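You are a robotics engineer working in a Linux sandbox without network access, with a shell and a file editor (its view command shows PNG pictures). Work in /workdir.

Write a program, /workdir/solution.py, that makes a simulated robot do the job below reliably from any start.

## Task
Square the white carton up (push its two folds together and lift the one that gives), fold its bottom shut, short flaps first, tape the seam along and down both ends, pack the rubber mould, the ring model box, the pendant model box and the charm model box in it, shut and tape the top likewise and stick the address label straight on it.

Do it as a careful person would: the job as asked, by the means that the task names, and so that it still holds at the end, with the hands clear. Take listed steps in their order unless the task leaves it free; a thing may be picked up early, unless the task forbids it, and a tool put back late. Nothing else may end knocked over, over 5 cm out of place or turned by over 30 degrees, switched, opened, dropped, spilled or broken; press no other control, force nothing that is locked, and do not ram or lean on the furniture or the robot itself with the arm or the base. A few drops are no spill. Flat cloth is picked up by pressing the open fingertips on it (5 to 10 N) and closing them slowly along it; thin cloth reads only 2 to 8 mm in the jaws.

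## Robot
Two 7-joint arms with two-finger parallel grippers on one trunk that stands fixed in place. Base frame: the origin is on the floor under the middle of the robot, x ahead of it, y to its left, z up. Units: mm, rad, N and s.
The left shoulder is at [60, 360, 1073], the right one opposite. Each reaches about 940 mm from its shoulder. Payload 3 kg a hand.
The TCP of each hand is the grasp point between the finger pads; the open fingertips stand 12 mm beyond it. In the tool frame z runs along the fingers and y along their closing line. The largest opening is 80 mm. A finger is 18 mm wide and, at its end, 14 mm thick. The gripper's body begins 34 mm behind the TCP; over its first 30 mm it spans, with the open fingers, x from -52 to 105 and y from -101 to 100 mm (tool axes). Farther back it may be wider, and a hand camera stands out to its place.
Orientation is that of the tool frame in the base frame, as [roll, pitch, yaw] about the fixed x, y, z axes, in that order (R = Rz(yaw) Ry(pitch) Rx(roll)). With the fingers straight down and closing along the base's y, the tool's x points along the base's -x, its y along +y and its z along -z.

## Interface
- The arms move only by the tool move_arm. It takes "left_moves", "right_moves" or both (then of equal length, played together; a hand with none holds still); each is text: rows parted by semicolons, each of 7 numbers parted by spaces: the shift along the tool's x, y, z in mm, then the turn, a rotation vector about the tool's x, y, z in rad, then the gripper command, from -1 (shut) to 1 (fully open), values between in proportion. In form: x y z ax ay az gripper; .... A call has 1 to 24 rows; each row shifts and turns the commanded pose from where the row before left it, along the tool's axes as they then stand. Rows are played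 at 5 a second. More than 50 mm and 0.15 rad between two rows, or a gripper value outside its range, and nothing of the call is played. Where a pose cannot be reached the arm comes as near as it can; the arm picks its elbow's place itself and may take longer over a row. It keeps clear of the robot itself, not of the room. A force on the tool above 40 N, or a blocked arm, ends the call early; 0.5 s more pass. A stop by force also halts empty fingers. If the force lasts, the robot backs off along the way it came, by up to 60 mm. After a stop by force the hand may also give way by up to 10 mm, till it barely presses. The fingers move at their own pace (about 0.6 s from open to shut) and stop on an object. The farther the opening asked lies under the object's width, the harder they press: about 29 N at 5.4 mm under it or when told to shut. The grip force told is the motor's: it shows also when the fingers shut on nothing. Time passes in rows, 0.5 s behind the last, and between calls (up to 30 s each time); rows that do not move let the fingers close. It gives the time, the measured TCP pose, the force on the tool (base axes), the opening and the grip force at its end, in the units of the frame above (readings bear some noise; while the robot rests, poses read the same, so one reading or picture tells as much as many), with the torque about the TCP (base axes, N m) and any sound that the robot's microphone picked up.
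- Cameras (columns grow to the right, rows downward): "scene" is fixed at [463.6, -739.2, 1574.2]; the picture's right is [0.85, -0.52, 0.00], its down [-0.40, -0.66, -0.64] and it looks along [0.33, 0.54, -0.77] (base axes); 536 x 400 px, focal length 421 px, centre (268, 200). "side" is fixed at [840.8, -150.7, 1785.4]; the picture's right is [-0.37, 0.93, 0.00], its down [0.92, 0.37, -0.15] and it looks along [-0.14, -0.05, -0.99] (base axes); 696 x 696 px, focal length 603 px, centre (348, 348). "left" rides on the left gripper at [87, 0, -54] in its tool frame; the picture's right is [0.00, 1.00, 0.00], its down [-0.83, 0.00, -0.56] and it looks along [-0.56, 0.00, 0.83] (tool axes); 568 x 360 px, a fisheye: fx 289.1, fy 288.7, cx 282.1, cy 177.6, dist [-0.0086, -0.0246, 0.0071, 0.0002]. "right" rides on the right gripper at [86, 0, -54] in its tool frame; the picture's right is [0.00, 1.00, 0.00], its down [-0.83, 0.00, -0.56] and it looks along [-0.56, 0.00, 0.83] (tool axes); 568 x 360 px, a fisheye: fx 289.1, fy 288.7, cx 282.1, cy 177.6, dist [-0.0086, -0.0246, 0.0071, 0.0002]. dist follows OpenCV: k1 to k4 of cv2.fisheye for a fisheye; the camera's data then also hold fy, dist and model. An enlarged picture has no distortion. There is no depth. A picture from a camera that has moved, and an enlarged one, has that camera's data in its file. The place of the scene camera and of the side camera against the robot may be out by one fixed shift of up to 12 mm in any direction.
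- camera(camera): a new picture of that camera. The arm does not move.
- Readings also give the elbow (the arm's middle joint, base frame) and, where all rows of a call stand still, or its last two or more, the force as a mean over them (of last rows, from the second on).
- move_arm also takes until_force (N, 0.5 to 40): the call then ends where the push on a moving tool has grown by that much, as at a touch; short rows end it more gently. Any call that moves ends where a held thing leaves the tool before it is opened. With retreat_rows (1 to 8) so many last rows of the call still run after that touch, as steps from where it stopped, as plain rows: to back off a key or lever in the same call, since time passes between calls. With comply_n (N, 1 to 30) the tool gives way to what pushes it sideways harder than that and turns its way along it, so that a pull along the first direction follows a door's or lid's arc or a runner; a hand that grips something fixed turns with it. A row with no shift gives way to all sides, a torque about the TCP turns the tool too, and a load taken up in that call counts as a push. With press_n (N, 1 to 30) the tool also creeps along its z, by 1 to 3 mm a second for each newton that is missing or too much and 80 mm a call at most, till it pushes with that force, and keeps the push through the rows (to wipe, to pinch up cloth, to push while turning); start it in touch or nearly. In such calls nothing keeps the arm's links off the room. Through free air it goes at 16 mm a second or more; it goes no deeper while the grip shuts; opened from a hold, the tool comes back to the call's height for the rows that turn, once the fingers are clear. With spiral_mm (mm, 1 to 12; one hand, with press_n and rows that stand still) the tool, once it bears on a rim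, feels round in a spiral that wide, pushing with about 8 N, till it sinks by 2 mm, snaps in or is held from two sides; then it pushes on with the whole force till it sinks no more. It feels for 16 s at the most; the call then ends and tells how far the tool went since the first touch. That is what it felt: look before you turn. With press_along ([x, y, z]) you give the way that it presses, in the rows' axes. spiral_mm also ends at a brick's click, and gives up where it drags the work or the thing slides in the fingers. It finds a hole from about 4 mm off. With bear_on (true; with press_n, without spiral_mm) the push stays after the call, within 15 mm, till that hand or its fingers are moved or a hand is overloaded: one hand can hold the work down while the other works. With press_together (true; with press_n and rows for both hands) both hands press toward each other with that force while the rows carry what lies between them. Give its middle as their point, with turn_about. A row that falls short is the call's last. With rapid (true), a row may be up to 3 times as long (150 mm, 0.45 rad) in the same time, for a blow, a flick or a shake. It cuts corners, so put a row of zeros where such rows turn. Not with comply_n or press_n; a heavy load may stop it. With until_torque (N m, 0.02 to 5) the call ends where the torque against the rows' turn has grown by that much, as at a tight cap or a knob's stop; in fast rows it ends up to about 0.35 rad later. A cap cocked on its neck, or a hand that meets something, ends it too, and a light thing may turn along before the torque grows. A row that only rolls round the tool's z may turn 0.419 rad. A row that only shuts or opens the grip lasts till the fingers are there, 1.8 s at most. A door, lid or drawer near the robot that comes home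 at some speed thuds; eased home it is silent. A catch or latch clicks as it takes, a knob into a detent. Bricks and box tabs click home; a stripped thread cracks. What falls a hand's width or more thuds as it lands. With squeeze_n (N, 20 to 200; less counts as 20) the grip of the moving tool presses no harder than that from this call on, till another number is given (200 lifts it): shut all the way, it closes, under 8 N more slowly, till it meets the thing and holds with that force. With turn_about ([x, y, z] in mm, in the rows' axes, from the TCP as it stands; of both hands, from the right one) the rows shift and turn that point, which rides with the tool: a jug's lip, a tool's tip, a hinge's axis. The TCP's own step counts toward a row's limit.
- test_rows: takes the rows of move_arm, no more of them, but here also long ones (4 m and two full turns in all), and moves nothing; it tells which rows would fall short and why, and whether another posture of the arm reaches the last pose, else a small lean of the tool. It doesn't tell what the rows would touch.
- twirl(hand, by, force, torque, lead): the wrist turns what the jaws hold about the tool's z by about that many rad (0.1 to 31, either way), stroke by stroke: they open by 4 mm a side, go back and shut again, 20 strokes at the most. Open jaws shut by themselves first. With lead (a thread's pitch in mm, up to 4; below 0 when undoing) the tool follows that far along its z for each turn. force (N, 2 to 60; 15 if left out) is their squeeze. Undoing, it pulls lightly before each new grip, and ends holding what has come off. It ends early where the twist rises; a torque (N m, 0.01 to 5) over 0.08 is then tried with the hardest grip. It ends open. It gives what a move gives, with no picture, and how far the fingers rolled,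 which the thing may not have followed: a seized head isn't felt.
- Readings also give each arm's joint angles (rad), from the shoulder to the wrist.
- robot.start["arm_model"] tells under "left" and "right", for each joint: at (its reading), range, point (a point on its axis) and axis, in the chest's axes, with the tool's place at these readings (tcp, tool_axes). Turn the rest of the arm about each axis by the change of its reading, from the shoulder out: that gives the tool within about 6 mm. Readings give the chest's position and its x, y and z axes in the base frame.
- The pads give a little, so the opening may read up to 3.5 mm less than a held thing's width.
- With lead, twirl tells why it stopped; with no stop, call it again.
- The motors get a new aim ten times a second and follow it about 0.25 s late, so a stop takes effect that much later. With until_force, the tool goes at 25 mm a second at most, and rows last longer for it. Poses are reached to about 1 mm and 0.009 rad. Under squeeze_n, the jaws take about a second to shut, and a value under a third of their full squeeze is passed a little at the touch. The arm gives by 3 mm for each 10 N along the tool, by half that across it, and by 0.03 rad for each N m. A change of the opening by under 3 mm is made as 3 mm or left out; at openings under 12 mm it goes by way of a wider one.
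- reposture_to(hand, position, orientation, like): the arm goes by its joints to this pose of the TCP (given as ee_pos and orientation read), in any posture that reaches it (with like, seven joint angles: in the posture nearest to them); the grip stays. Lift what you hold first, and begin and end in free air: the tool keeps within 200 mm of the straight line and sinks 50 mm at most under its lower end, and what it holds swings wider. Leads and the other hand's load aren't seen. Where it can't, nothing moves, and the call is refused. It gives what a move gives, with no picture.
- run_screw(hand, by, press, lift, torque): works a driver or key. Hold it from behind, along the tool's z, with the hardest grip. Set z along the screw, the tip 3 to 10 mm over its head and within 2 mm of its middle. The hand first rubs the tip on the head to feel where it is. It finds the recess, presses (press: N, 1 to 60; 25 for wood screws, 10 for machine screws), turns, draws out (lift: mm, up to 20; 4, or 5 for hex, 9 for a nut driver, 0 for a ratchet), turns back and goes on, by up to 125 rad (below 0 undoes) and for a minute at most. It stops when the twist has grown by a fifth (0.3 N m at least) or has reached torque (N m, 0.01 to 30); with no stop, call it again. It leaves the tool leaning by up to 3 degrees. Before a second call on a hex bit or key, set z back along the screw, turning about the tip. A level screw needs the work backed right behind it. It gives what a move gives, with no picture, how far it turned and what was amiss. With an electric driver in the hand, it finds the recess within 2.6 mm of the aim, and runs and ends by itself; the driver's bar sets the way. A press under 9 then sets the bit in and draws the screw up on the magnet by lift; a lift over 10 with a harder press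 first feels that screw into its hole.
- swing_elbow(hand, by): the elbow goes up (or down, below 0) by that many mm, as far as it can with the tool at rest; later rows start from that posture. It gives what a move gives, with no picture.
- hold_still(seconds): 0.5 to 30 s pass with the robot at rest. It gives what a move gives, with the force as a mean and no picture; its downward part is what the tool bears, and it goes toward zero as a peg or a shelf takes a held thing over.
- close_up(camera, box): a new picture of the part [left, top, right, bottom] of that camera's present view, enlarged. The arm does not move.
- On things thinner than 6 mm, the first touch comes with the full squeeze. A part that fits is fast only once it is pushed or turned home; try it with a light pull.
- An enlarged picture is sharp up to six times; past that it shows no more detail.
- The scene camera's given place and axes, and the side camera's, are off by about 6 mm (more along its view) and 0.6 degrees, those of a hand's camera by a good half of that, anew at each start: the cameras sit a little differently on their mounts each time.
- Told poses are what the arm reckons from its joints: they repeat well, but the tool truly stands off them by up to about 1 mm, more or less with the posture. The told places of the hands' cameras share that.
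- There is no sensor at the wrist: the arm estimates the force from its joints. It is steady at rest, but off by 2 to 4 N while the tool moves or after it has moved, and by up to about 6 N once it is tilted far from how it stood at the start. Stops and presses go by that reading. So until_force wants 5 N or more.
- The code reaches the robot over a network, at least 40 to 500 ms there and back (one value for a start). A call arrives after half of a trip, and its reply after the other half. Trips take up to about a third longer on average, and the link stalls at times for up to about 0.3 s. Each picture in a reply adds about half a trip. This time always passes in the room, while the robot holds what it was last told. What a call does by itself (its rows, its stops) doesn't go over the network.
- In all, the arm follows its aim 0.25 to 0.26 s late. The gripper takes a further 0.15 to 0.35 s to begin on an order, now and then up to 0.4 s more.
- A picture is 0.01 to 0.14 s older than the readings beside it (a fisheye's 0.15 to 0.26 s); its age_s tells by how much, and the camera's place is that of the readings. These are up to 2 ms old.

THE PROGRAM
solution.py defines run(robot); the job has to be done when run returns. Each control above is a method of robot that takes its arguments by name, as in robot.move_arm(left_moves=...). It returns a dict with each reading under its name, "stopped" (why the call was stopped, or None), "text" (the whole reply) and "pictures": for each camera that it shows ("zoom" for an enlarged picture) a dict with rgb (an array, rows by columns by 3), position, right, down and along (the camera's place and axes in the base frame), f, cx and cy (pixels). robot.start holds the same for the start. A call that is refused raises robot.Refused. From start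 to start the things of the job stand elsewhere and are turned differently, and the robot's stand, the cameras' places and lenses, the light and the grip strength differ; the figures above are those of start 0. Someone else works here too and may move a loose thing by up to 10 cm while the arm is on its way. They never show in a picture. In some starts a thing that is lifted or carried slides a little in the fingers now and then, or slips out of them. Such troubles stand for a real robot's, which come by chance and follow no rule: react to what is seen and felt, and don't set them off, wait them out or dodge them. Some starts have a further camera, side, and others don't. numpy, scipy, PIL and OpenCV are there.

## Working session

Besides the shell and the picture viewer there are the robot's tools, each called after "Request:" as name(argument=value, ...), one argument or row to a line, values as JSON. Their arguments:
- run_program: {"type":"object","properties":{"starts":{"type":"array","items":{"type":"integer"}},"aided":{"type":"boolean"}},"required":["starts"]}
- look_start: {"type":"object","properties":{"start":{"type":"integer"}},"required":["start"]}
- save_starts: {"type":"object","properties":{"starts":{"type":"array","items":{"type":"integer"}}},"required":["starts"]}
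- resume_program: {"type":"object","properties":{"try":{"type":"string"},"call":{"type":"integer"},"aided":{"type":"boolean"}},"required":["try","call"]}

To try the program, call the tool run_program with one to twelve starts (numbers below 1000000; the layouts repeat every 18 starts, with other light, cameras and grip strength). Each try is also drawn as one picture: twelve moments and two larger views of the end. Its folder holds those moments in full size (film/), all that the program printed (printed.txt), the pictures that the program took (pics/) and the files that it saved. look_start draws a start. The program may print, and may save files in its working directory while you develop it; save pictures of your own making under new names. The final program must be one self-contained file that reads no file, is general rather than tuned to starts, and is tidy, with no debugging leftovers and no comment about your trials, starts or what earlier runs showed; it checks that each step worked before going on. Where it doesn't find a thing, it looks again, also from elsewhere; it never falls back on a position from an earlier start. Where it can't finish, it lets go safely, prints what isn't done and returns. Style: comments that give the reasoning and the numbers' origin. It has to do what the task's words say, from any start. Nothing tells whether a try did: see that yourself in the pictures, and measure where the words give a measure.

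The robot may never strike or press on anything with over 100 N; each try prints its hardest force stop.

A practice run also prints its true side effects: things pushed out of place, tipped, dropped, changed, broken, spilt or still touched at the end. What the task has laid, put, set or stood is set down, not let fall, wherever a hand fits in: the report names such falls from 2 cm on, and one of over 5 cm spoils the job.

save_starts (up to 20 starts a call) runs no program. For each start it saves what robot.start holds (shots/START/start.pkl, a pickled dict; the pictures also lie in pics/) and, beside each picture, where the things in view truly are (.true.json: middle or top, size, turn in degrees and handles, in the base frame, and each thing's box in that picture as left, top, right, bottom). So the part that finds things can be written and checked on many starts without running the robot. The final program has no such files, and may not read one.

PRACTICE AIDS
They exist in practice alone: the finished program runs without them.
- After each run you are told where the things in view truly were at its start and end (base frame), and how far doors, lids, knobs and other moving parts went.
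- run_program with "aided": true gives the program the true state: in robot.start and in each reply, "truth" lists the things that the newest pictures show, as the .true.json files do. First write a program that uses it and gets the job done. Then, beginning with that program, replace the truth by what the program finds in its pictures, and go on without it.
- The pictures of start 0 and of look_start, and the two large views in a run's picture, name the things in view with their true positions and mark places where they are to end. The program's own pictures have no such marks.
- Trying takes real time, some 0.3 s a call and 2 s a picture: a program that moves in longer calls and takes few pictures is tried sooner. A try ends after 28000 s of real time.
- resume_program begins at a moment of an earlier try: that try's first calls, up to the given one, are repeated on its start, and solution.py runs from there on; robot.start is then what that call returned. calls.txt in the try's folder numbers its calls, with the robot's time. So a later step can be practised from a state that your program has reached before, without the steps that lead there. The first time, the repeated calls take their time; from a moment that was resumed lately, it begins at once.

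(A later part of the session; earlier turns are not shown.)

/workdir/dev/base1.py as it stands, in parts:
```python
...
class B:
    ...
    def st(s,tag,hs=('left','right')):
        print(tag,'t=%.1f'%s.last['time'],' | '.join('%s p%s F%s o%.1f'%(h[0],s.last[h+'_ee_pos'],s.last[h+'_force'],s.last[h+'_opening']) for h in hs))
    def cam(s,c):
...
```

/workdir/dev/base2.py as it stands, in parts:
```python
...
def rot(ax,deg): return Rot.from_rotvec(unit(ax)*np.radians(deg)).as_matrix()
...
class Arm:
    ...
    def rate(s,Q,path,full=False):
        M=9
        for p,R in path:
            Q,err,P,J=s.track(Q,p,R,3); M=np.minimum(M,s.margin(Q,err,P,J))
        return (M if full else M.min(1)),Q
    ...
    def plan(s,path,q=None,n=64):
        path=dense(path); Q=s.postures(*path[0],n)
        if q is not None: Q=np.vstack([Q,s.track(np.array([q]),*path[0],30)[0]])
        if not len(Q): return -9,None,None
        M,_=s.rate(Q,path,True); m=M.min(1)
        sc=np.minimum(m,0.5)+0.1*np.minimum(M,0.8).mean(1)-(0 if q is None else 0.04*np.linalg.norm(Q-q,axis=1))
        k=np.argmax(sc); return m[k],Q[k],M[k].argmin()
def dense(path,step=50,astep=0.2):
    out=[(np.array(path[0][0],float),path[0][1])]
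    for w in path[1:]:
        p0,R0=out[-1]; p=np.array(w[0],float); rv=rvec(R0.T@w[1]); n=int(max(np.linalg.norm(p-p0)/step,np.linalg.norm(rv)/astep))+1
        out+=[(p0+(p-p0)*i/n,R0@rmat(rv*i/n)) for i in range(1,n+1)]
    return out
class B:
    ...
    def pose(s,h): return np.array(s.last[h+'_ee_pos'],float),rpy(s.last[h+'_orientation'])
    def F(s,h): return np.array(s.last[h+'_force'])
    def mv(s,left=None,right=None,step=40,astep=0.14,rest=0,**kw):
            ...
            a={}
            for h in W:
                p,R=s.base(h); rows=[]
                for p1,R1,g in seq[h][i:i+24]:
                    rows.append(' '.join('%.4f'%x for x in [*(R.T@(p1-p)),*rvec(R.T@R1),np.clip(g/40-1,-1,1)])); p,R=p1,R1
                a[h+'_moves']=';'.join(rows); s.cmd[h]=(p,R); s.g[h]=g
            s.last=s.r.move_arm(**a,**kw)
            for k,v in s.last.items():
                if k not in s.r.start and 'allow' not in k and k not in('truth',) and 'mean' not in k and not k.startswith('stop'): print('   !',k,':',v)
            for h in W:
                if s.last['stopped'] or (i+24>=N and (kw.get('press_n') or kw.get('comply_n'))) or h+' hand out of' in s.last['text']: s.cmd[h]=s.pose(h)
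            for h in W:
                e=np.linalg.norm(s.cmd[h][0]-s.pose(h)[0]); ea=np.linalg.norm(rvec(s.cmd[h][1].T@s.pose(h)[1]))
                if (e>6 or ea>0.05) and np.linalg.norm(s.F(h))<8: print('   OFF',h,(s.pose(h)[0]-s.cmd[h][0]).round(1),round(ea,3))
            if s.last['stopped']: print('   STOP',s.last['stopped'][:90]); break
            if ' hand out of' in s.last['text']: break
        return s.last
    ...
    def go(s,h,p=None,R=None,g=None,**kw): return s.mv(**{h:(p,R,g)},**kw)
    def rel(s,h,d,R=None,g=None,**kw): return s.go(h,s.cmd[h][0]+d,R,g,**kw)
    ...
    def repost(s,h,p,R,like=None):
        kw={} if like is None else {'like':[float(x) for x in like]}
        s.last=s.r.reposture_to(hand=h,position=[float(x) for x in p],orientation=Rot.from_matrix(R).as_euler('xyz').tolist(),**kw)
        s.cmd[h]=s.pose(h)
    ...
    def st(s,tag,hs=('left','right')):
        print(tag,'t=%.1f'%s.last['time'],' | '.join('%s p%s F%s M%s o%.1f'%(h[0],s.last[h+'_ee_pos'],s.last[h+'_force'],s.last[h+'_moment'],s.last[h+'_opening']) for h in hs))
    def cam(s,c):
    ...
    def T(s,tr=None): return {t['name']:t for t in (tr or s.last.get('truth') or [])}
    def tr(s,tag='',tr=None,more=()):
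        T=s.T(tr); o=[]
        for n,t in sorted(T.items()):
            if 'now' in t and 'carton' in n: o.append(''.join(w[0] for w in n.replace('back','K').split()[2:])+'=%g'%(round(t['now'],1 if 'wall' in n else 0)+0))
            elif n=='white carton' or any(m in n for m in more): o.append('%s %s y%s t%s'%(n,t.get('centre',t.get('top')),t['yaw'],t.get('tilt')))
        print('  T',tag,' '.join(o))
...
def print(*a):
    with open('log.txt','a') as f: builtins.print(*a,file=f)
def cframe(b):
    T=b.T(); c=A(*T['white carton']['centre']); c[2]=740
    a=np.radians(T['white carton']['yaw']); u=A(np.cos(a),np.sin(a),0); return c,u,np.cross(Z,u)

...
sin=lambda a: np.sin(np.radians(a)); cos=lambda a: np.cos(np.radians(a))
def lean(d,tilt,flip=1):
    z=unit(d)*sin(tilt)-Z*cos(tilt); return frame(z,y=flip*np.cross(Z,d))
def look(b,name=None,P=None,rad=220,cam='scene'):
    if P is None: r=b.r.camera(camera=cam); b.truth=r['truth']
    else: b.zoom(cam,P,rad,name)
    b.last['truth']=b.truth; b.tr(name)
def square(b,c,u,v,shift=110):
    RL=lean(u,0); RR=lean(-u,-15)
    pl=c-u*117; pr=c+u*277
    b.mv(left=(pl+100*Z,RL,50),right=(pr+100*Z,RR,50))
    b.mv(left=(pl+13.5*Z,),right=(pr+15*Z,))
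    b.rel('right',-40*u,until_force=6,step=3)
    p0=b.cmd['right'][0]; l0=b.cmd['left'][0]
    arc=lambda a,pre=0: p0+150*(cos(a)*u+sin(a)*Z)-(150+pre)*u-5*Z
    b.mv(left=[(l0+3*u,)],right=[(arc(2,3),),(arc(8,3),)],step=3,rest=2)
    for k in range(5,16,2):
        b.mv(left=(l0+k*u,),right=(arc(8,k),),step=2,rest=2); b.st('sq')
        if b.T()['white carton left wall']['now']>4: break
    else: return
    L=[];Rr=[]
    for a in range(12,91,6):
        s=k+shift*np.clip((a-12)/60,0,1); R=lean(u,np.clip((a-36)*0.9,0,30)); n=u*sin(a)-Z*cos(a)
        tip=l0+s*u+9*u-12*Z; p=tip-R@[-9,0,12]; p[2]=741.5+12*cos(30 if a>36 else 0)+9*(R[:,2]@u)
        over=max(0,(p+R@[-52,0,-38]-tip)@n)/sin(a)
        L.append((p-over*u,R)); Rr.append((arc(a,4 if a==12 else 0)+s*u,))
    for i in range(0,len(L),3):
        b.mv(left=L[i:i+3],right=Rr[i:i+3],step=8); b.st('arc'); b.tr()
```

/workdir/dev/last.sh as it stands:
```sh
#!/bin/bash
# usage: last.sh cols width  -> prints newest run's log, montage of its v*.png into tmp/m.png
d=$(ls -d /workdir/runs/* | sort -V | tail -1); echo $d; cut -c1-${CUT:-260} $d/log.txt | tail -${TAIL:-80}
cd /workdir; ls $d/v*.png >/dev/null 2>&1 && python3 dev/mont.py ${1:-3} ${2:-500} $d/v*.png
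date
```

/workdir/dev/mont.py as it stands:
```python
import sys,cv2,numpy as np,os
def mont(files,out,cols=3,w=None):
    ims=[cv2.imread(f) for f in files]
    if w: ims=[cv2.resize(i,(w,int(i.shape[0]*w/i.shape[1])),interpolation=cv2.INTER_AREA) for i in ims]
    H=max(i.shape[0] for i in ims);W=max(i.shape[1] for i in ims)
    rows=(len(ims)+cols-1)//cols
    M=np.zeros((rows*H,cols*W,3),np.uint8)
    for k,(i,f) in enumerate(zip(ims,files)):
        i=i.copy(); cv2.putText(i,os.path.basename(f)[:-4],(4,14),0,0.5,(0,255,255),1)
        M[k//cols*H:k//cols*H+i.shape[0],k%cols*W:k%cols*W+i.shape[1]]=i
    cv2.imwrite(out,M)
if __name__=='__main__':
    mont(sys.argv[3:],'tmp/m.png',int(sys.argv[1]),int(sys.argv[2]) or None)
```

Request:
resume_program(
  try="020_start13",
  call=15,
  aided=true,
)

```text
start 13: the program ran to its end; ended at 52 s after 15 calls; force stops 1, the hardest at 40 N; side effects: none; picture: runs/021_start13/film.png
truly, at the start (base frame, mm): white carton middle [541.0, -111.0, 742.0], turned -96.0 degrees; rubber mould middle [510.0, 80.0, 750.0], turned 19.0 degrees; white carton inside top [500.0, -107.0, 818.0], turned -96.0 degrees; ring model box middle [417.0, 76.0, 758.0], turned 2.0 degrees; pendant model box middle [506.0, 281.0, 755.0], turned 59.0 degrees; charm model box middle [623.0, 258.0, 755.0], turned -105.0 degrees; address label middle [719.0, 113.0, 815.0], turned -61.0 degrees; white carton left wall middle [544.0, -81.0, 748.0], turned to 2.0 degrees (shut 90.0, open 0.0); white carton back wall middle [526.0, -261.0, 751.0], turned to 178.0 degrees (shut 90.0, open 0.0); white carton front top flap middle [627.0, -120.0, 742.0], turned to 0.0 degrees (shut 90.0, open 0.0); white carton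 left top flap middle [626.0, -90.0, 748.0], turned to 0.0 degrees (shut 90.0, open 0.0); white carton back top flap middle [612.0, -269.0, 751.0], turned to 0.0 degrees (shut 90.0, open 0.0); white carton front bottom flap middle [456.0, -103.0, 742.0], turned to 0.0 degrees (shut 90.0, open 0.0); white carton left bottom flap middle [462.0, -73.0, 748.0], turned to 0.0 degrees (shut 90.0, open 0.0); white carton back bottom flap middle [440.0, -252.0, 751.0], turned to 0.0 degrees (shut 90.0, open 0.0); white carton right wall middle [523.0, -291.0, 744.0], turned to 2.0 degrees (shut 90.0, open 0.0)
truly, at the end (base frame, mm): white carton middle [550.0, -11.0, 742.0], turned -95.0 degrees; rubber mould middle [524.0, 132.0, 750.0], turned -2.0 degrees; white carton inside top [508.0, -7.0, 818.0], turned -95.0 degrees; ring model box middle [404.0, 105.0, 758.0], turned 44.0 degrees; pendant model box middle [506.0, 281.0, 755.0], turned 59.0 degrees; charm model box middle [623.0, 258.0, 755.0], turned -105.0 degrees; address label middle [719.0, 113.0, 815.0], turned -61.0 degrees; red tape gun middle [680.0, -521.0, 769.0], turned -9.0 degrees; white carton left wall middle [555.0, 39.0, 795.0], turned to 41.8 degrees (shut 90.0, open 0.0); white carton left bottom flap middle [473.0, 46.0, 795.0], turned to 0.0 degrees (shut 90.0, open 0.0); white carton left top flap middle [637.0, 32.0, 795.0], turned to -0.0 degrees (shut 90.0, open 0.0); label feeder middle [741.0, 125.0, 777.0], turned -61.0 degrees; white carton right wall middle [536.0, -173.0, 792.0], turned to 41.8 degrees (shut 90.0, open 0.0); white carton right bottom flap middle [454.0, -165.0, 792.0], turned to -0.0 degrees (shut 90.0, open 0.0); white carton right top flap middle [618.0, -180.0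, 792.0], turned to -0.0 degrees (shut 90.0, open 0.0); white carton front bottom flap middle [464.0, -3.0, 742.0], turned to 0.1 degrees (shut 90.0, open 0.0)
truly, parts that move: white carton left wall turns from 90 (shut) to 0 (open) degrees: 2 at the start, 2 to 105 on the way, 41.8 at the end; white carton back wall turns from 90 (shut) to 0 (open) degrees: 178 at the start, 75 to 178 on the way, 138.2 at the end; white carton front top flap turns from 90 (shut) to 0 (open) degrees: 0 at the start, 0 to 0.2 on the way, 0.2 at the end; white carton left top flap turns from 90 (shut) to 0 (open) degrees: 0 at the start, 0 to 0 on the way, -0 at the end; white carton back top flap turns from 90 (shut) to 0 (open) degrees: 0 at the start, 0 to 0 on the way, 0 at the end; white carton front bottom flap turns from 90 (shut) to 0 (open) degrees: 0 at the start, 0 to 0.1 on the way, 0.1 at the end; white carton left bottom flap turns from 90 (shut) to 0 (open) degrees: 0 at the start, 0 to 0 on the way, 0 at the end; white carton back bottom flap turns from 90 (shut) to 0 (open) degrees: 0 at the start, 0 to 0 on the way, 0 at the end
```

```bash
cd /workdir; CUT=200 dev/last.sh 3 400 | sed 's/ M\[[^]]*\]//g'
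```

```text
/workdir/runs/021_start13
  T None white carton [531.0, -226.0, 742.0] y-96.0 t0 Kbf=0 Ktf=0 Kw=87.8 lbf=0 ltf=0 lw=92.2 rbf=0 rtf=0 rw=92.2
98 t=32.6 r p[520.2, -320.8, 889.5] F[-4.7, 1.7, 21.2] o50.0
  T  white carton [531.0, -226.0, 742.0] y-96.0 t0 Kbf=0 Ktf=0 Kw=81.2 fbf=0 ftf=0 lw=98.8 rbf=0 rtf=0 rw=98.8
104 t=34.5 r p[522.1, -305.5, 886.5] F[-2.4, 4.2, 19.8] o50.2
  T  white carton [531.0, -226.0, 742.0] y-96.0 t0 Kbf=0 Ktf=0 Kw=75 fbf=0 ftf=0 lw=105 rbf=0 rtf=0 rw=105
   OFF right [-1.1 -1.5 -5.8] 0.005
110 t=36.3 r p[521.8, -293.9, 873.1] F[0.0, 0.3, 1.6] o50.0
  T  white carton [543.0, -111.0, 742.0] y-96.0 t0 Kbf=0 Ktf=0 Kw=116.1 fbf=0 ftf=0 lw=63.9 rbf=0 rtf=0 rw=63.9
   OFF right [-1.  -0.9 -5.9] 0.005
116 t=38.2 r p[523.4, -278.9, 866.9] F[0.2, 0.7, 1.8] o50.0
  T  white carton [545.0, -83.0, 742.0] y-96.0 t0 Kbf=0 Ktf=0 Kw=121.9 fbf=0 ftf=0 lw=58.1 rbf=0 rtf=0 rw=58.1
   OFF right [-0.6 -1.3 -6.1] 0.005
125 t=40.2 r p[525.9, -259.1, 854.8] F[1.1, 0.0, 1.3] o50.0
  T  white carton [548.0, -47.0, 742.0] y-95.0 t0 Kbf=0 Ktf=0 Kw=129.4 fbf=0 ftf=0 lw=50.6 rbf=0 rtf=0 rw=50.6
   OFF right [-0.6 -1.9 -6. ] 0.004
135 t=42.5 r p[528.0, -239.8, 838.1] F[1.3, -0.5, 1.5] o50.0
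  T  white carton [550.0, -11.0, 742.0] y-95.0 t0 Kbf=0 Ktf=0 Kw=138.5 fbf=0 ftf=0 lw=41.5 rbf=0 rtf=0 rw=41.5
  T over white carton [550.0, -11.0, 742.0] y-95.0 t0 Kbf=0 Ktf=0 Kw=138.5 fbf=0 ftf=0 lw=41.5 rbf=0 rtf=0 rw=41.5
  T rel white carton [550.0, -11.0, 742.0] y-95.0 t0 fbf=0 lbf=0 ltf=0 lw=41.8 rbf=0 rtf=0 rw=41.8
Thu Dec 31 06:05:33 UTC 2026
```

```bash
cd /workdir
python3 - <<'E'
s=open('dev/base2.py').read()
a=s.index("    L=[];Rr=[]\n"); b=s.index("    for i in range(0,len(L),3)")
s=s[:a]+'''    L=[];Rr=[]
    for a in range(12,91,6):
        s=k+shift*np.clip((a-12)/60,0,1); R=lean(u,np.clip((a-50)*0.25,0,10))
        fold=l0+(s+9)*u; fold[2]=743
        p=l0+s*u if a<48 else fold+65*(cos(a)*u+sin(a)*Z)-R@[-52,0,-38]
        L.append((p,R)); Rr.append((arc(a,4 if a==12 else 0)+s*u,))
'''+s[b:]
s=s.replace("if (e>6 or ea>0.05) and np.linalg.norm(s.F(h))<8: print('   OFF',h,(s.pose(h)[0]-s.cmd[h][0]).round(1),round(ea,3))","if (e>3 or ea>0.05) and np.linalg.norm(s.F(h))<5: print('   OFF',h,(s.pose(h)[0]-s.cmd[h][0]).round(1),round(ea,3)); s.cmd[h]=s.pose(h)")
s=s.replace("'%s p%s F%s M%s o%.1f'%(h[0],s.last[h+'_ee_pos'],s.last[h+'_force'],s.last[h+'_moment'],s.last[h+'_opening'])","'%s p%s F%s o%.1f'%(h[0],s.last[h+'_ee_pos'],s.last[h+'_force'],s.last[h+'_opening'])")
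s+='''
def plan2(b,h,path):
    m,q,k=b.arm[h].plan(path,b.q(h)); M,Q=b.arm[h].rate(b.q(h)[None],dense([b.cmd[h]]+path),True)
    print('  plan',h,round(m,2),k,'direct',M.min().round(2),M.argmin())
    if M.min()>min(0.15,m-0.02): b.go(h,*path[0][:2])
    else: b.repost(h,*path[0][:2],like=q); print('   reposture',b.q(h).round(2))
def sidefold(b,h,c,u,v,amax=105):
    d=u if h=='left' else -u
    hh=c-105*d-44.5*v+105*Z
    P=lambda a,r,off=15: hh+r*(-v*cos(a)+d*sin(a))+off*(-d*cos(a)-v*sin(a))
    R=lambda a: lean(d*cos(a)+v*sin(a),72,-1)
    path=[(P(a,45-a*0.2),R(np.clip((a-40)*0.45,0,30))) for a in range(0,amax+1,5)]
    pre=(P(0,45,60),R(0))
    plan2(b,h,[(pre[0]+200*Z,pre[1]),pre]+path); b.go(h,*pre,0)
    for i,j in((0,13),(13,19),(19,30)):
        b.mv(**{h:path[i:j]},step=8,rest=3); b.st('fold'); look(b,cam=h)
    look(b,'fold',c+60*Z)
    b.mv(**{h:path[::-3]+[pre]}); look(b,cam=h)
'''
open('dev/base2.py','w').write(s)
E
cat > dev/e1.py <<'E'
def run(robot):
    b=B(robot); c,u,v=cframe(b)
    square(b,c,u,v,70)
    b.rel('right',b.cmd['right'][1][:,2]*50,until_force=8,step=4); b.st('cradle'); b.tr()
    b.rel('right',-5*Z); b.st('press'); 
    b.rel('left',-60*u+30*Z); b.rel('left',200*Z); look(b); c,u,v=cframe(b)
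    sidefold(b,'left',c,u,v)
    b.rel('right',10*Z+10*u,step=4); b.rel('right',40*Z+40*u); b.rel('right',100*Z); look(b,'free',c+60*Z)
E
cat dev/base2.py dev/e1.py > solution.py
```

```text
(no output)
```

Request:
run_program(
  starts=[13],
  aided=true,
)

```text
start 13: the program ran to its end; ended at 51 s after 32 calls; force stops 0; side effects: none; picture: runs/022_start13/film.png
truly, at the start (base frame, mm): white carton middle [541.0, -111.0, 742.0], turned -96.0 degrees; rubber mould middle [510.0, 80.0, 750.0], turned 19.0 degrees; white carton inside top [500.0, -107.0, 818.0], turned -96.0 degrees; ring model box middle [417.0, 76.0, 758.0], turned 2.0 degrees; pendant model box middle [506.0, 281.0, 755.0], turned 59.0 degrees; charm model box middle [623.0, 258.0, 755.0], turned -105.0 degrees; address label middle [719.0, 113.0, 815.0], turned -61.0 degrees; white carton left wall middle [544.0, -81.0, 748.0], turned to 2.0 degrees (shut 90.0, open 0.0); white carton back wall middle [526.0, -261.0, 751.0], turned to 178.0 degrees (shut 90.0, open 0.0); white carton front top flap middle [627.0, -120.0, 742.0], turned to 0.0 degrees (shut 90.0, open 0.0); white carton left top flap middle [626.0, -90.0, 748.0], turned to 0.0 degrees (shut 90.0, open 0.0); white carton back top flap middle [612.0, -269.0, 751.0], turned to 0.0 degrees (shut 90.0, open 0.0); white carton front bottom flap middle [456.0, -103.0, 742.0], turned to 0.0 degrees (shut 90.0, open 0.0); white carton left bottom flap middle [462.0, -73.0, 748.0], turned to 0.0 degrees (shut 90.0, open 0.0); white carton back bottom flap middle [440.0, -252.0, 751.0], turned to 0.0 degrees (shut 90.0, open 0.0); white carton right wall middle [523.0, -291.0, 744.0], turned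 to 2.0 degrees (shut 90.0, open 0.0)
truly, at the end (base frame, mm): white carton middle [545.0, -104.0, 742.0], turned -96.0 degrees; rubber mould middle [571.0, 69.0, 750.0], turned 21.0 degrees; white carton inside top [503.0, -99.0, 818.0], turned -96.0 degrees; ring model box middle [417.0, 76.0, 758.0], turned 2.0 degrees; pendant model box middle [506.0, 281.0, 755.0], turned 59.0 degrees; charm model box middle [623.0, 258.0, 755.0], turned -105.0 degrees; address label middle [719.0, 113.0, 815.0], turned -61.0 degrees; white carton left bottom flap middle [468.0, -52.0, 786.0], turned to -0.0 degrees (shut 90.0, open 0.0); white carton left wall middle [549.0, -61.0, 786.0], turned to 33.3 degrees (shut 90.0, open 0.0); white carton front bottom flap middle [459.0, -95.0, 742.0], turned to 0.1 degrees (shut 90.0, open 0.0); white carton left top flap middle [631.0, -70.0, 786.0], turned to -0.0 degrees (shut 90.0, open 0.0); white carton back wall middle [531.0, -229.0, 828.0], turned to 146.7 degrees (shut 90.0, open 0.0); white carton front top flap middle [630.0, -114.0, 742.0], turned to 0.0 degrees (shut 90.0, open 0.0); white carton back bottom flap middle [445.0, -219.0, 828.0], turned to 0.0 degrees (shut 90.0, open 0.0); white carton back top flap middle [617.0, -238.0, 828.0], turned to 0.0 degrees (shut 90.0, open 0.0); white carton right wall middle [526.0, -272.0, 783.0], turned to 33.3 degrees (shut 90.0, open 0.0)
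truly, parts that move: white carton left wall turns from 90 (shut) to 0 (open) degrees: 2 at the start, 2 to 87.3 on the way, 33.3 at the end; white carton back wall turns from 90 (shut) to 0 (open) degrees: 178 at the start, 92.7 to 178 on the way, 146.7 at the end; white carton front top flap turns from 90 (shut) to 0 (open) degrees: 0 at the start, 0 to 0 on the way, 0 at the end; white carton left top flap turns from 90 (shut) to 0 (open) degrees: 0 at the start, 0 to 0 on the way, -0 at the end; white carton back top flap turns from 90 (shut) to 0 (open) degrees: 0 at the start, 0 to 0 on the way, 0 at the end; white carton front bottom flap turns from 90 (shut) to 0 (open) degrees: 0 at the start, 0 to 0.1 on the way, 0.1 at the end; white carton left bottom flap turns from 90 (shut) to 0 (open) degrees: 0 at the start, 0 to 0 on the way, -0 at the end; white carton back bottom flap turns from 90 (shut) to 0 (open) degrees: 0 at the start, 0 to 0 on the way, 0 at the end
```

```bash
cd /workdir; CUT=160 dev/last.sh 3 400
```

```text
/workdir/runs/022_start13
   STOP stopped in row 9 (right hand): the force on the tool changed by as much as was asked; the 
sq t=10.8 l p[554.4, 7.3, 753.9] F[2.1, 11.5, 3.9] o50.0 | r p[513.8, -366.5, 769.6] F[-0.8, -11.7, 0.6] o50.0
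sq t=12.3 l p[554.9, 6.9, 754.1] F[2.3, 14.8, 4.0] o50.0 | r p[513.9, -366.6, 770.0] F[-0.5, -14.5, 0.6] o50.0
sq t=13.7 l p[554.9, 6.8, 754.0] F[2.9, 18.8, 4.6] o50.0 | r p[513.6, -366.0, 770.3] F[-1.2, -19.6, 1.4] o50.0
arc t=15.8 l p[552.4, -12.2, 753.8] F[0.9, 9.2, 1.7] o50.0 | r p[512.3, -381.3, 810.5] F[-0.1, -6.5, 1.0] o50.0
  T  white carton [541.0, -125.0, 754.0] y-96.0 t7 Kbf=0 Kw=173.4 fbf=0 lbf=0 ltf=0 lw=6.6 rbf=0 rtf=0 rw=6.6
   OFF left [1.4 3.1 0. ] 0.006
arc t=17.6 l p[550.0, -35.3, 753.5] F[1.3, 4.1, 0.2] o50.0 | r p[513.1, -375.1, 850.6] F[-0.2, -2.7, 0.6] o50.0
  T  white carton [539.0, -150.0, 742.0] y-96.0 t0 Kbf=0 Kw=139 fbf=0 lbf=0 ltf=0 lw=41 rbf=0 rtf=0 rw=41
arc t=19.5 l p[547.8, -50.1, 760.2] F[1.4, 8.3, 2.1] o50.0 | r p[514.4, -360.2, 879.8] F[-0.8, -5.5, -0.6] o50.0
  T  white carton [537.0, -166.0, 743.0] y-96.0 t1 Kbf=0 Ktf=0 Kw=123.6 lbf=0 ltf=0 lw=56.4 rbf=0 rtf=0 rw=56.4
arc t=21.3 l p[549.8, -47.0, 766.4] F[2.9, 11.6, 8.8] o50.0 | r p[517.8, -331.9, 896.2] F[-0.2, -9.4, 0.6] o50.0
  T  white carton [536.0, -177.0, 742.0] y-96.0 t0 Kbf=0 Ktf=0 Kw=106 lbf=0 ltf=0 lw=74 rbf=0 rtf=0 rw=74
arc t=22.8 l p[551.2, -34.2, 765.9] F[0.7, 12.9, 9.3] o50.0 | r p[521.4, -300.9, 902.1] F[-1.1, -9.5, 9.1] o50.0
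  T  white carton [537.0, -178.0, 742.0] y-96.0 t0 Kbf=0 Ktf=0 Kw=93.6 lbf=0 ltf=0 lw=86.4 rbf=0 rtf=0 rw=86.4
   STOP stopped in row 3 (right hand): the force on the tool changed by as much as was asked; the 
cradle t=24.0 l p[551.2, -34.0, 765.9] F[0.4, 1.7, 3.7] o50.0 | r p[521.7, -302.0, 901.5] F[-0.1, -1.8, 1.2] o50.0
  T  white carton [536.0, -179.0, 744.0] y-96.0 t1 Kbf=0 Ktf=0 Kw=93.9 lbf=0 ltf=0 lw=86.1 rbf=0 rtf=0 rw=86.1
press t=24.9 l p[551.6, -33.7, 765.9] F[1.1, 1.8, 3.1] o50.0 | r p[522.5, -302.0, 897.1] F[-0.8, -2.3, 3.7] o50.0
   OFF left [2.5 4.  2.8] 0.035
  T None white carton [545.0, -104.0, 742.0] y-96.0 t0 Kbf=0 Ktf=0 Kw=146.7 lbf=0 ltf=0 lw=33.3 rbf=0 rtf=0 rw=33.3
  plan left 0.48 4 direct -2.68 6
   reposture [-0.5  -0.09  0.76  2.46  1.51  1.28  0.79]
fold t=38.2 l p[480.4, -11.1, 844.4] F[1.4, 2.2, 2.2] o0.0 | r p[522.3, -301.2, 896.5] F[0.2, 0.7, 1.6] o50.0
  T None white carton [545.0, -104.0, 742.0] y-96.0 t0 Kbf=0 Ktf=0 Kw=146.7 fbf=0 lbf=0 lw=33.3 rbf=0 rtf=0 rw=33.3
fold t=40.9 l p[494.6, -19.6, 844.2] F[-0.9, 1.9, 5.5] o0.0 | r p[522.3, -301.2, 896.5] F[0.3, 0.6, 1.9] o50.0
  T None white carton [545.0, -104.0, 742.0] y-96.0 t0 Kbf=0 Ktf=0 Kw=146.7 fbf=0 lbf=0 lw=33.3 rbf=0 rtf=0 rw=33.3
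fold t=42.9 l p[501.1, -19.9, 844.4] F[3.0, 2.6, 5.1] o0.0 | r p[522.3, -301.2, 896.5] F[0.4, 0.6, 1.9] o50.0
  T None white carton [545.0, -104.0, 742.0] y-96.0 t0 Kbf=0 Ktf=0 Kw=146.7 fbf=0 lbf=0 lw=33.3 rbf=0 rtf=0 rw=33.3
  T fold white carton [545.0, -104.0, 742.0] y-96.0 t0 Kbf=0 Ktf=0 Kw=146.7 fbf=0 lbf=0 lw=33.3 rbf=0 rtf=0 rw=33.3
  T None white carton [545.0, -104.0, 742.0] y-96.0 t0 Kbf=0 Ktf=0 Kw=146.7 fbf=0 lbf=0 lw=33.3 rbf=0 rtf=0 rw=33.3
  T free white carton [545.0, -104.0, 742.0] y-96.0 t0 Kbf=0 Ktf=0 Kw=146.7 fbf=0 ftf=0 lbf=0 ltf=0 lw=33.3 rw=33.3
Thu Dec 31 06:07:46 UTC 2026
```

View /workdir/tmp/m.png

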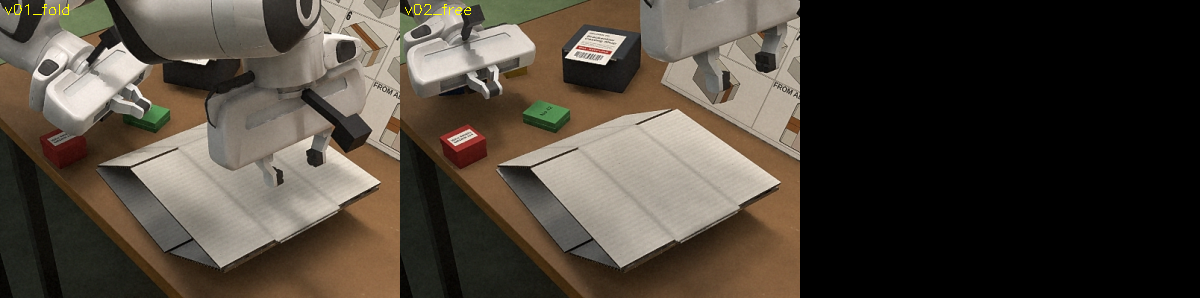

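```bash
cd /workdir; python3 - <<'E'
s=open('dev/base2.py').read()
a=s.index("    for k in range(5,16,2):"); b=s.index("def plan2")
s=s[:a]+'''    L=[];Rr=[]
    for a in [8,8,8,8,10,12,14,16,20]+list(range(24,91,6)):
        pre=np.interp(a,[16,40],[10,2]); s=shift*np.clip((a-20)/52,0,1); R=lean(u,np.clip((a-50)*0.25,0,10))
        fold=l0+(s+pre+9)*u; fold[2]=745
        p=l0+(s+pre)*u if a<48 else fold+65*(cos(a)*u+sin(a)*Z)-R@[-52,0,-38]
        L.append((p,R)); Rr.append((arc(a,pre)+s*u+Z*np.interp(a,[20,60],[0,3]),))
    for i,j in((0,4),(4,9),(9,12),(12,15),(15,18),(18,30)):
        b.mv(left=L[i:j],right=Rr[i:j],step=8); b.st('arc'); b.tr()
'''+s[b:]
open('dev/base2.py','w').write(s)
E
cat > dev/e1.py <<'E'
def run(robot):
    b=B(robot); c,u,v=cframe(b)
    square(b,c,u,v,100)
    b.go('right',press_n=12,press_along=(b.cmd['right'][1].T@-Z).tolist(),bear_on=True,rest=4); b.st('cradle'); b.tr()
    b.rel('left',-60*u+30*Z); b.rel('left',200*Z); look(b); c,u,v=cframe(b)
    sidefold(b,'left',c,u,v)
    b.rel('right',10*Z+10*u,step=4); b.rel('right',40*Z+40*u); b.rel('right',100*Z); look(b,'free',c+60*Z)
E
cat dev/base2.py dev/e1.py > solution.py
```

```text
(no output)
```

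Request:
run_program(
  starts=[13],
  aided=true,
)

```text
start 13: the program ran to its end; ended at 47 s after 29 calls; force stops 0; side effects: none; picture: runs/023_start13/film.png
truly, at the start (base frame, mm): white carton middle [541.0, -111.0, 742.0], turned -96.0 degrees; rubber mould middle [510.0, 80.0, 750.0], turned 19.0 degrees; white carton inside top [500.0, -107.0, 818.0], turned -96.0 degrees; ring model box middle [417.0, 76.0, 758.0], turned 2.0 degrees; pendant model box middle [506.0, 281.0, 755.0], turned 59.0 degrees; charm model box middle [623.0, 258.0, 755.0], turned -105.0 degrees; address label middle [719.0, 113.0, 815.0], turned -61.0 degrees; white carton left wall middle [544.0, -81.0, 748.0], turned to 2.0 degrees (shut 90.0, open 0.0); white carton back wall middle [526.0, -261.0, 751.0], turned to 178.0 degrees (shut 90.0, open 0.0); white carton front top flap middle [627.0, -120.0, 742.0], turned to 0.0 degrees (shut 90.0, open 0.0); white carton left top flap middle [626.0, -90.0, 748.0], turned to 0.0 degrees (shut 90.0, open 0.0); white carton back top flap middle [612.0, -269.0, 751.0], turned to 0.0 degrees (shut 90.0, open 0.0); white carton front bottom flap middle [456.0, -103.0, 742.0], turned to 0.0 degrees (shut 90.0, open 0.0); white carton left bottom flap middle [462.0, -73.0, 748.0], turned to 0.0 degrees (shut 90.0, open 0.0); white carton back bottom flap middle [440.0, -252.0, 751.0], turned to 0.0 degrees (shut 90.0, open 0.0); white carton right wall middle [523.0, -291.0, 744.0], turned to 2.0 degrees (shut 90.0, open 0.0)
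truly, at the end (base frame, mm): white carton middle [535.0, -198.0, 743.0], turned -96.0 degrees; rubber mould middle [510.0, 80.0, 750.0], turned 19.0 degrees; white carton inside top [493.0, -194.0, 820.0], turned -96.0 degrees; ring model box middle [417.0, 76.0, 758.0], turned 2.0 degrees; pendant model box middle [506.0, 281.0, 755.0], turned 59.0 degrees; charm model box middle [623.0, 258.0, 755.0], turned -105.0 degrees; address label middle [719.0, 113.0, 815.0], turned -61.0 degrees; white carton left bottom flap middle [469.0, -114.0, 818.0], turned to 36.3 degrees (shut 90.0, open 0.0); white carton left wall middle [546.0, -100.0, 819.0], turned to 83.7 degrees (shut 90.0, open 0.0); white carton back bottom flap middle [449.0, -205.0, 899.0], turned to -4.3 degrees (shut 90.0, open 0.0); white carton front bottom flap middle [449.0, -189.0, 742.0], turned to -1.5 degrees (shut 90.0, open 0.0); white carton left top flap middle [628.0, -109.0, 819.0], turned to 0.0 degrees (shut 90.0, open 0.0); white carton back wall middle [534.0, -214.0, 895.0], turned to 96.3 degrees (shut 90.0, open 0.0); white carton right wall middle [523.0, -312.0, 819.0], turned to 83.7 degrees (shut 90.0, open 0.0); white carton back top flap middle [620.0, -223.0, 895.0], turned to 0.0 degrees (shut 90.0, open 0.0); white carton right bottom flap middle [441.0, -304.0, 820.0], turned to -0.0 degrees (shut 90.0, open 0.0)
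truly, parts that move: white carton left wall turns from 90 (shut) to 0 (open) degrees: 2 at the start, 2 to 101 on the way, 83.7 at the end; white carton back wall turns from 90 (shut) to 0 (open) degrees: 178 at the start, 79 to 178 on the way, 96.3 at the end; white carton front top flap turns from 90 (shut) to 0 (open) degrees: 0 at the start, 0 to 0 on the way, 0 at the end; white carton left top flap turns from 90 (shut) to 0 (open) degrees: 0 at the start, 0 to 0 on the way, 0 at the end; white carton back top flap turns from 90 (shut) to 0 (open) degrees: 0 at the start, 0 to 0 on the way, 0 at the end; white carton front bottom flap turns from 90 (shut) to 0 (open) degrees: 0 at the start, -1.5 to 0.1 on the way, -1.5 at the end; white carton left bottom flap turns from 90 (shut) to 0 (open) degrees: 0 at the start, 0 to 66.2 on the way, 36.3 at the end; white carton back bottom flap turns from 90 (shut) to 0 (open) degrees: 0 at the start, -16.1 to 0 on the way, -4.3 at the end
```

```bash
cd /workdir; CUT=160 dev/last.sh 3 400
```

```text
/workdir/runs/023_start13
   STOP stopped in row 9 (right hand): the force on the tool changed by as much as was asked; the 
arc t=10.8 l p[554.9, 6.8, 754.3] F[2.7, 22.0, 5.8] o50.0 | r p[513.9, -366.2, 769.7] F[-1.9, -21.0, 2.7] o50.0
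  T  white carton [544.0, -106.0, 742.0] y-96.0 t0 Kbf=0 Kw=172.3 fbf=0 lbf=0 ltf=0 lw=7.7 rbf=0 rtf=0 rw=7.7
arc t=12.7 l p[554.8, 7.2, 753.9] F[3.5, 19.2, 5.7] o50.2 | r p[514.8, -358.2, 801.8] F[-1.2, -19.0, 4.8] o50.0
  T  white carton [544.0, -106.0, 742.0] y-96.0 t0 Kbf=0 Kw=159.6 fbf=0 lbf=0 ltf=0 lw=20.4 rbf=0 rtf=0 rw=20.4
arc t=14.5 l p[551.1, -23.2, 753.4] F[1.8, 9.7, 1.8] o50.0 | r p[513.6, -369.5, 839.9] F[-0.7, -7.2, 2.8] o50.0
  T  white carton [540.0, -138.0, 742.0] y-96.0 t0 Kbf=0 Kw=143.1 fbf=0 lbf=0 ltf=0 lw=36.9 rbf=0 rtf=0 rw=36.9
   OFF left [1.5 3.  0.3] 0.006
arc t=16.4 l p[548.1, -54.6, 759.0] F[0.8, 4.1, 0.7] o50.0 | r p[513.5, -371.6, 873.2] F[-1.2, -3.3, 0.6] o50.0
  T  white carton [537.0, -170.0, 743.0] y-96.0 t0 Kbf=0 Ktf=0 Kw=126.6 lbf=0 ltf=0 lw=53.4 rbf=0 rtf=0 rw=53.4
arc t=17.8 l p[546.6, -75.3, 766.5] F[3.5, 9.6, 7.9] o50.0 | r p[513.7, -366.2, 894.5] F[-1.1, -7.1, 0.2] o50.0
  T  white carton [534.0, -202.0, 743.0] y-96.0 t0 Kbf=0 Ktf=0 Kw=110.1 lbf=0 ltf=0 lw=69.9 rbf=0 rtf=0 rw=69.9
arc t=19.7 l p[545.4, -61.8, 763.6] F[2.4, 4.3, 0.0] o50.0 | r p[519.2, -317.1, 902.7] F[-0.3, -2.7, 0.2] o50.0
  T  white carton [530.0, -223.0, 742.0] y-96.0 t0 Kbf=0 Ktf=0 Kw=82.6 lbf=0 ltf=0 lw=97.4 rbf=0 rtf=0 rw=97.4
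   ! right_still pressing with : 12
cradle t=21.3 l p[545.4, -61.3, 762.9] F[4.2, 4.0, -0.2] o50.0 | r p[519.4, -316.9, 891.3] F[0.9, -3.0, 2.9] o50.0
  T  white carton [530.0, -225.0, 742.0] y-96.0 t0 Kbf=0 Ktf=0 Kw=80.4 lbf=0 ltf=0 lw=99.6 rbf=0 rtf=0 rw=99.6
   ! right_still pressing with : 12
   ! right_still pressing with : 12
  T None white carton [530.0, -225.0, 742.0] y-96.0 t0 Kbf=0 Ktf=0 Kw=79.3 fbf=0 ftf=0 lw=100.7 rbf=0 rtf=0 rw=100.7
  plan left 0.23 4 direct -0.4 6
   reposture [-0.04  0.05  0.62  2.34  1.67  1.    0.81]
   ! right_still pressing with : 12
   ! right_still pressing with : 12
fold t=34.5 l p[465.5, -122.2, 845.0] F[-3.1, 27.7, 10.0] o0.0 | r p[521.4, -324.1, 889.4] F[3.2, -20.2, 12.3] o49.8
  T None white carton [531.0, -227.0, 742.0] y-95.0 t0 Kbf=-11 Ktf=0 Kw=82 fbf=0 lbf=61 lw=98 rbf=0 rtf=0 rw=98
   ! right_still pressing with : 12
fold t=37.2 l p[475.4, -128.6, 844.9] F[-10.6, 31.0, 12.8] o0.0 | r p[522.6, -326.5, 889.4] F[9.3, -25.6, 12.0] o49.8
  T None white carton [537.0, -231.0, 742.0] y-98.0 t0 Kbf=-14 Ktf=0 Kw=81.7 fbf=0 lbf=66 lw=98.3 rbf=0 rtf=0 rw=98.3
   ! right_still pressing with : 12
fold t=39.3 l p[483.8, -131.0, 845.3] F[-9.8, 25.5, 10.4] o0.0 | r p[522.2, -325.1, 889.3] F[7.3, -22.0, 11.6] o51.6
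  T None white carton [543.0, -231.0, 742.0] y-101.0 t0 Kbf=-16 Ktf=0 Kw=81.3 fbf=0 lbf=66 lw=98.7 rbf=0 rtf=0 rw=98.7
  T fold white carton [543.0, -231.0, 742.0] y-101.0 t0 Kbf=-16 Ktf=0 Kw=81.3 fbf=0 lbf=66 lw=98.7 rbf=0 rtf=0 rw=98.7
   ! right_still pressing with : 12
  T None white carton [535.0, -226.0, 742.0] y-97.0 t0 Kbf=-6 Ktf=0 Kw=79 lbf=39 ltf=0 lw=101 rbf=0 rtf=0 rw=101
   OFF right [-0.1 -0.2 -7.8] 0.005
  T free white carton [535.0, -198.0, 743.0] y-96.0 t1 Kbf=-4 Ktf=0 Kw=96.3 fbf=-2 lbf=36 ltf=0 lw=83.7 rbf=0 rw=83.7
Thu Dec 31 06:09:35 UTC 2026
```

View /workdir/tmp/m.png

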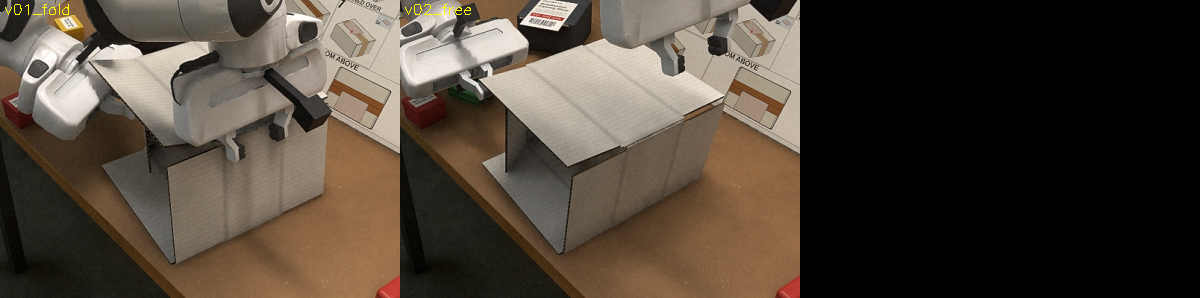

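```bash
cd /workdir; sed -i 's/pre=np.interp(a,\[16,40\],\[10,2\])/pre=np.interp(a,[16,40,90],[10,2,-3])/' dev/base2.py; sed -i "s/and 'mean' not in k/and 'mean' not in k and 'still pr' not in k/" dev/base2.py; cat >> dev/base2.py <<'E'
def standup(b,c,u,v,th):
    m=c+105*Z+105/np.tan(np.radians(th))*u
    def hand(d,beta,gap,lift=0):
        R=rot(u,-beta)@lean(d,72+18*beta/90,-1); p=m-d*(107+gap)+Z*(105*cos(beta)+123*sin(beta)-105+lift)
        return p-R@[0,0,12],R
    D={'left':u,'right':-u}
    for h,d in D.items():
        p,R=hand(d,0,40); plan2(b,h,[(p+200*Z,R),(p,R)]+[hand(d,k,0,10) for k in range(0,91,15)])
    b.mv(**{h:(*hand(d,0,30),40) for h,d in D.items()})
    b.mv(**{h:hand(d,0,-3) for h,d in D.items()},step=8,rest=2); b.st('sq'); look(b)
    b.mv(**{h:[hand(d,k,-3-k/90,15) for k in range(0,46,5)] for h,d in D.items()},step=15); b.st('45'); look(b,'45',c+100*Z)
    b.mv(**{h:[hand(d,k,-3-k/90,15) for k in range(45,91,5)] for h,d in D.items()},step=15); b.st('90'); look(b)
    b.mv(**{h:hand(d,90,-4,1) for h,d in D.items()},step=5); b.st('down'); look(b,'down',c+100*Z)
    b.mv(**{h:hand(d,90,30,1) for h,d in D.items()},step=4); b.mv(**{h:hand(d,90,50,150) for h,d in D.items()}); look(b,'rel',c+100*Z)
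E
cat > dev/e1.py <<'E'
def run(robot):
    b=B(robot); look(b); c,u,v=cframe(b)
    standup(b,c,u,v,84); print(b.T()['white carton'])
E
cat dev/base2.py dev/e1.py > solution.py
```

```text
(no output)
```

Request:
resume_program(
  try="023_start13",
  call=28,
  aided=true,
)

```text
start 13: the program ran to its end; ended at 68 s after 16 calls; force stops 0; side effects: none; picture: runs/024_start13/film.png
truly, at the start (base frame, mm): white carton middle [541.0, -111.0, 742.0], turned -96.0 degrees; rubber mould middle [510.0, 80.0, 750.0], turned 19.0 degrees; white carton inside top [500.0, -107.0, 818.0], turned -96.0 degrees; ring model box middle [417.0, 76.0, 758.0], turned 2.0 degrees; pendant model box middle [506.0, 281.0, 755.0], turned 59.0 degrees; charm model box middle [623.0, 258.0, 755.0], turned -105.0 degrees; address label middle [719.0, 113.0, 815.0], turned -61.0 degrees; white carton left wall middle [544.0, -81.0, 748.0], turned to 2.0 degrees (shut 90.0, open 0.0); white carton back wall middle [526.0, -261.0, 751.0], turned to 178.0 degrees (shut 90.0, open 0.0); white carton front top flap middle [627.0, -120.0, 742.0], turned to 0.0 degrees (shut 90.0, open 0.0); white carton left top flap middle [626.0, -90.0, 748.0], turned to 0.0 degrees (shut 90.0, open 0.0); white carton back top flap middle [612.0, -269.0, 751.0], turned to 0.0 degrees (shut 90.0, open 0.0); white carton front bottom flap middle [456.0, -103.0, 742.0], turned to 0.0 degrees (shut 90.0, open 0.0); white carton left bottom flap middle [462.0, -73.0, 748.0], turned to 0.0 degrees (shut 90.0, open 0.0); white carton back bottom flap middle [440.0, -252.0, 751.0], turned to 0.0 degrees (shut 90.0, open 0.0); white carton right wall middle [523.0, -291.0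, 744.0], turned to 2.0 degrees (shut 90.0, open 0.0)
truly, at the end (base frame, mm): white carton middle [452.0, -196.0, 864.0], turned -84.0 degrees; rubber mould middle [510.0, 80.0, 750.0], turned 19.0 degrees; white carton inside top [529.0, -188.0, 906.0], turned -84.0 degrees; ring model box middle [417.0, 76.0, 758.0], turned 2.0 degrees; pendant model box middle [506.0, 281.0, 755.0], turned 59.0 degrees; charm model box middle [623.0, 258.0, 755.0], turned -105.0 degrees; address label middle [719.0, 113.0, 815.0], turned -61.0 degrees; white carton right bottom flap middle [538.0, -314.0, 946.0], turned to -0.0 degrees (shut 90.0, open 0.0); white carton left bottom flap middle [515.0, -123.0, 940.0], turned to 34.6 degrees (shut 90.0, open 0.0); white carton left wall middle [518.0, -101.0, 864.0], turned to 75.1 degrees (shut 90.0, open 0.0); white carton right wall middle [538.0, -314.0, 864.0], turned to 75.1 degrees (shut 90.0, open 0.0); white carton left top flap middle [519.0, -101.0, 782.0], turned to -1.0 degrees (shut 90.0, open 0.0); white carton back bottom flap middle [607.0, -219.0, 950.0], turned to -4.3 degrees (shut 90.0, open 0.0); white carton front bottom flap middle [447.0, -196.0, 950.0], turned to -7.6 degrees (shut 90.0, open 0.0); white carton back wall middle [604.0, -220.0, 864.0], turned to 104.9 degrees (shut 90.0, open 0.0); white carton right top flap middle [538.0, -314.0, 782.0], turned to -0.0 degrees (shut 90.0, open 0.0)
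truly, parts that move: white carton left wall turns from 90 (shut) to 0 (open) degrees: 2 at the start, 2 to 101 on the way, 75.1 at the end; white carton back wall turns from 90 (shut) to 0 (open) degrees: 178 at the start, 79 to 178 on the way, 104.9 at the end; white carton front top flap turns from 90 (shut) to 0 (open) degrees: 0 at the start, 0 to 0 on the way, 0 at the end; white carton left top flap turns from 90 (shut) to 0 (open) degrees: 0 at the start, -1 to 0 on the way, -1 at the end; white carton back top flap turns from 90 (shut) to 0 (open) degrees: 0 at the start, 0 to 0.3 on the way, 0.1 at the end; white carton front bottom flap turns from 90 (shut) to 0 (open) degrees: 0 at the start, -11.6 to 0.1 on the way, -7.6 at the end; white carton left bottom flap turns from 90 (shut) to 0 (open) degrees: 0 at the start, 0 to 66.2 on the way, 34.6 at the end; white carton back bottom flap turns from 90 (shut) to 0 (open) degrees: 0 at the start, -16.1 to 0 on the way, -4.3 at the end
```

```bash
cd /workdir; CUT=160 dev/last.sh 3 400
```

```text
/workdir/runs/024_start13
  T None white carton [535.0, -198.0, 743.0] y-96.0 t1 Kbf=-4 Ktf=0 Kw=96.3 fbf=-2 lbf=36 ltf=0 lw=83.7 rbf=0 rw=83.7
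  plan left 0.1 6 direct 0.1 6
  plan right 0.23 6 direct -0.85 6
   reposture [-0.06  0.02 -0.37  2.34  1.13  1.57  0.74]
sq t=56.1 l p[546.9, -91.6, 847.9] F[2.7, 7.4, 6.3] o40.0 | r p[522.3, -326.1, 849.1] F[-0.9, -5.2, -2.3] o40.0
  T None white carton [537.0, -203.0, 773.0] y-95.0 t14 Kbf=-4 Kw=108.9 fbf=-12 lbf=37 ltf=0 lw=71.1 rbf=0 rtf=0 rw=71.1
45 t=59.0 l p[547.3, -93.1, 917.2] F[4.2, 4.9, 2.7] o40.0 | r p[522.9, -324.7, 918.3] F[-1.5, -3.0, -1.1] o40.0
  T 45 white carton [484.0, -199.0, 842.0] y-85.0 t43 Kbf=-4 Ktf=0 Kw=109.5 lbf=36 ltf=0 lw=70.5 rbf=0 rtf=0 rw=70.5
90 t=62.0 l p[545.6, -92.3, 877.0] F[3.3, 8.7, 2.6] o40.0 | r p[522.8, -325.4, 877.8] F[-0.3, -6.2, 0.0] o40.0
  T None white carton [453.0, -192.0, 866.0] y-84.0 t87 Kbf=-4 Ktf=0 Kw=108.5 lbf=36 ltf=-1 lw=71.5 rbf=0 rtf=0 rw=71.5
down t=63.5 l p[546.8, -91.9, 864.8] F[3.7, 11.4, 9.5] o39.8 | r p[522.7, -325.3, 866.1] F[-0.8, -7.0, 4.7] o39.4
  T down white carton [454.0, -193.0, 864.0] y-84.0 t90 Kbf=-4 Ktf=0 Kw=107.8 lbf=35 ltf=-1 lw=72.2 rbf=0 rtf=0 rw=72.2
   ! left hand out of reach, approached as far as the arm can : row 3 (row 3: joint 7 at its end (1 is at the shoulder); short by 28.0 mm and 0.0 rad)
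   OFF right [  0.6   4.4 -36.6] 0.003
  T rel white carton [452.0, -196.0, 864.0] y-84.0 t90 Kbf=-4 Kw=104.9 fbf=-8 lbf=35 ltf=-1 lw=75.1 rbf=0 rtf=0 rw=75.1
{'name': 'white carton', 'centre': [452.0, -196.0, 864.0], 'size': [210.0, 96.0, 4.0], 'yaw': -84.0, 'tilt': 90, 'foot_top_z': [816.0, 912.0]}
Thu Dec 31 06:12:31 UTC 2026
```

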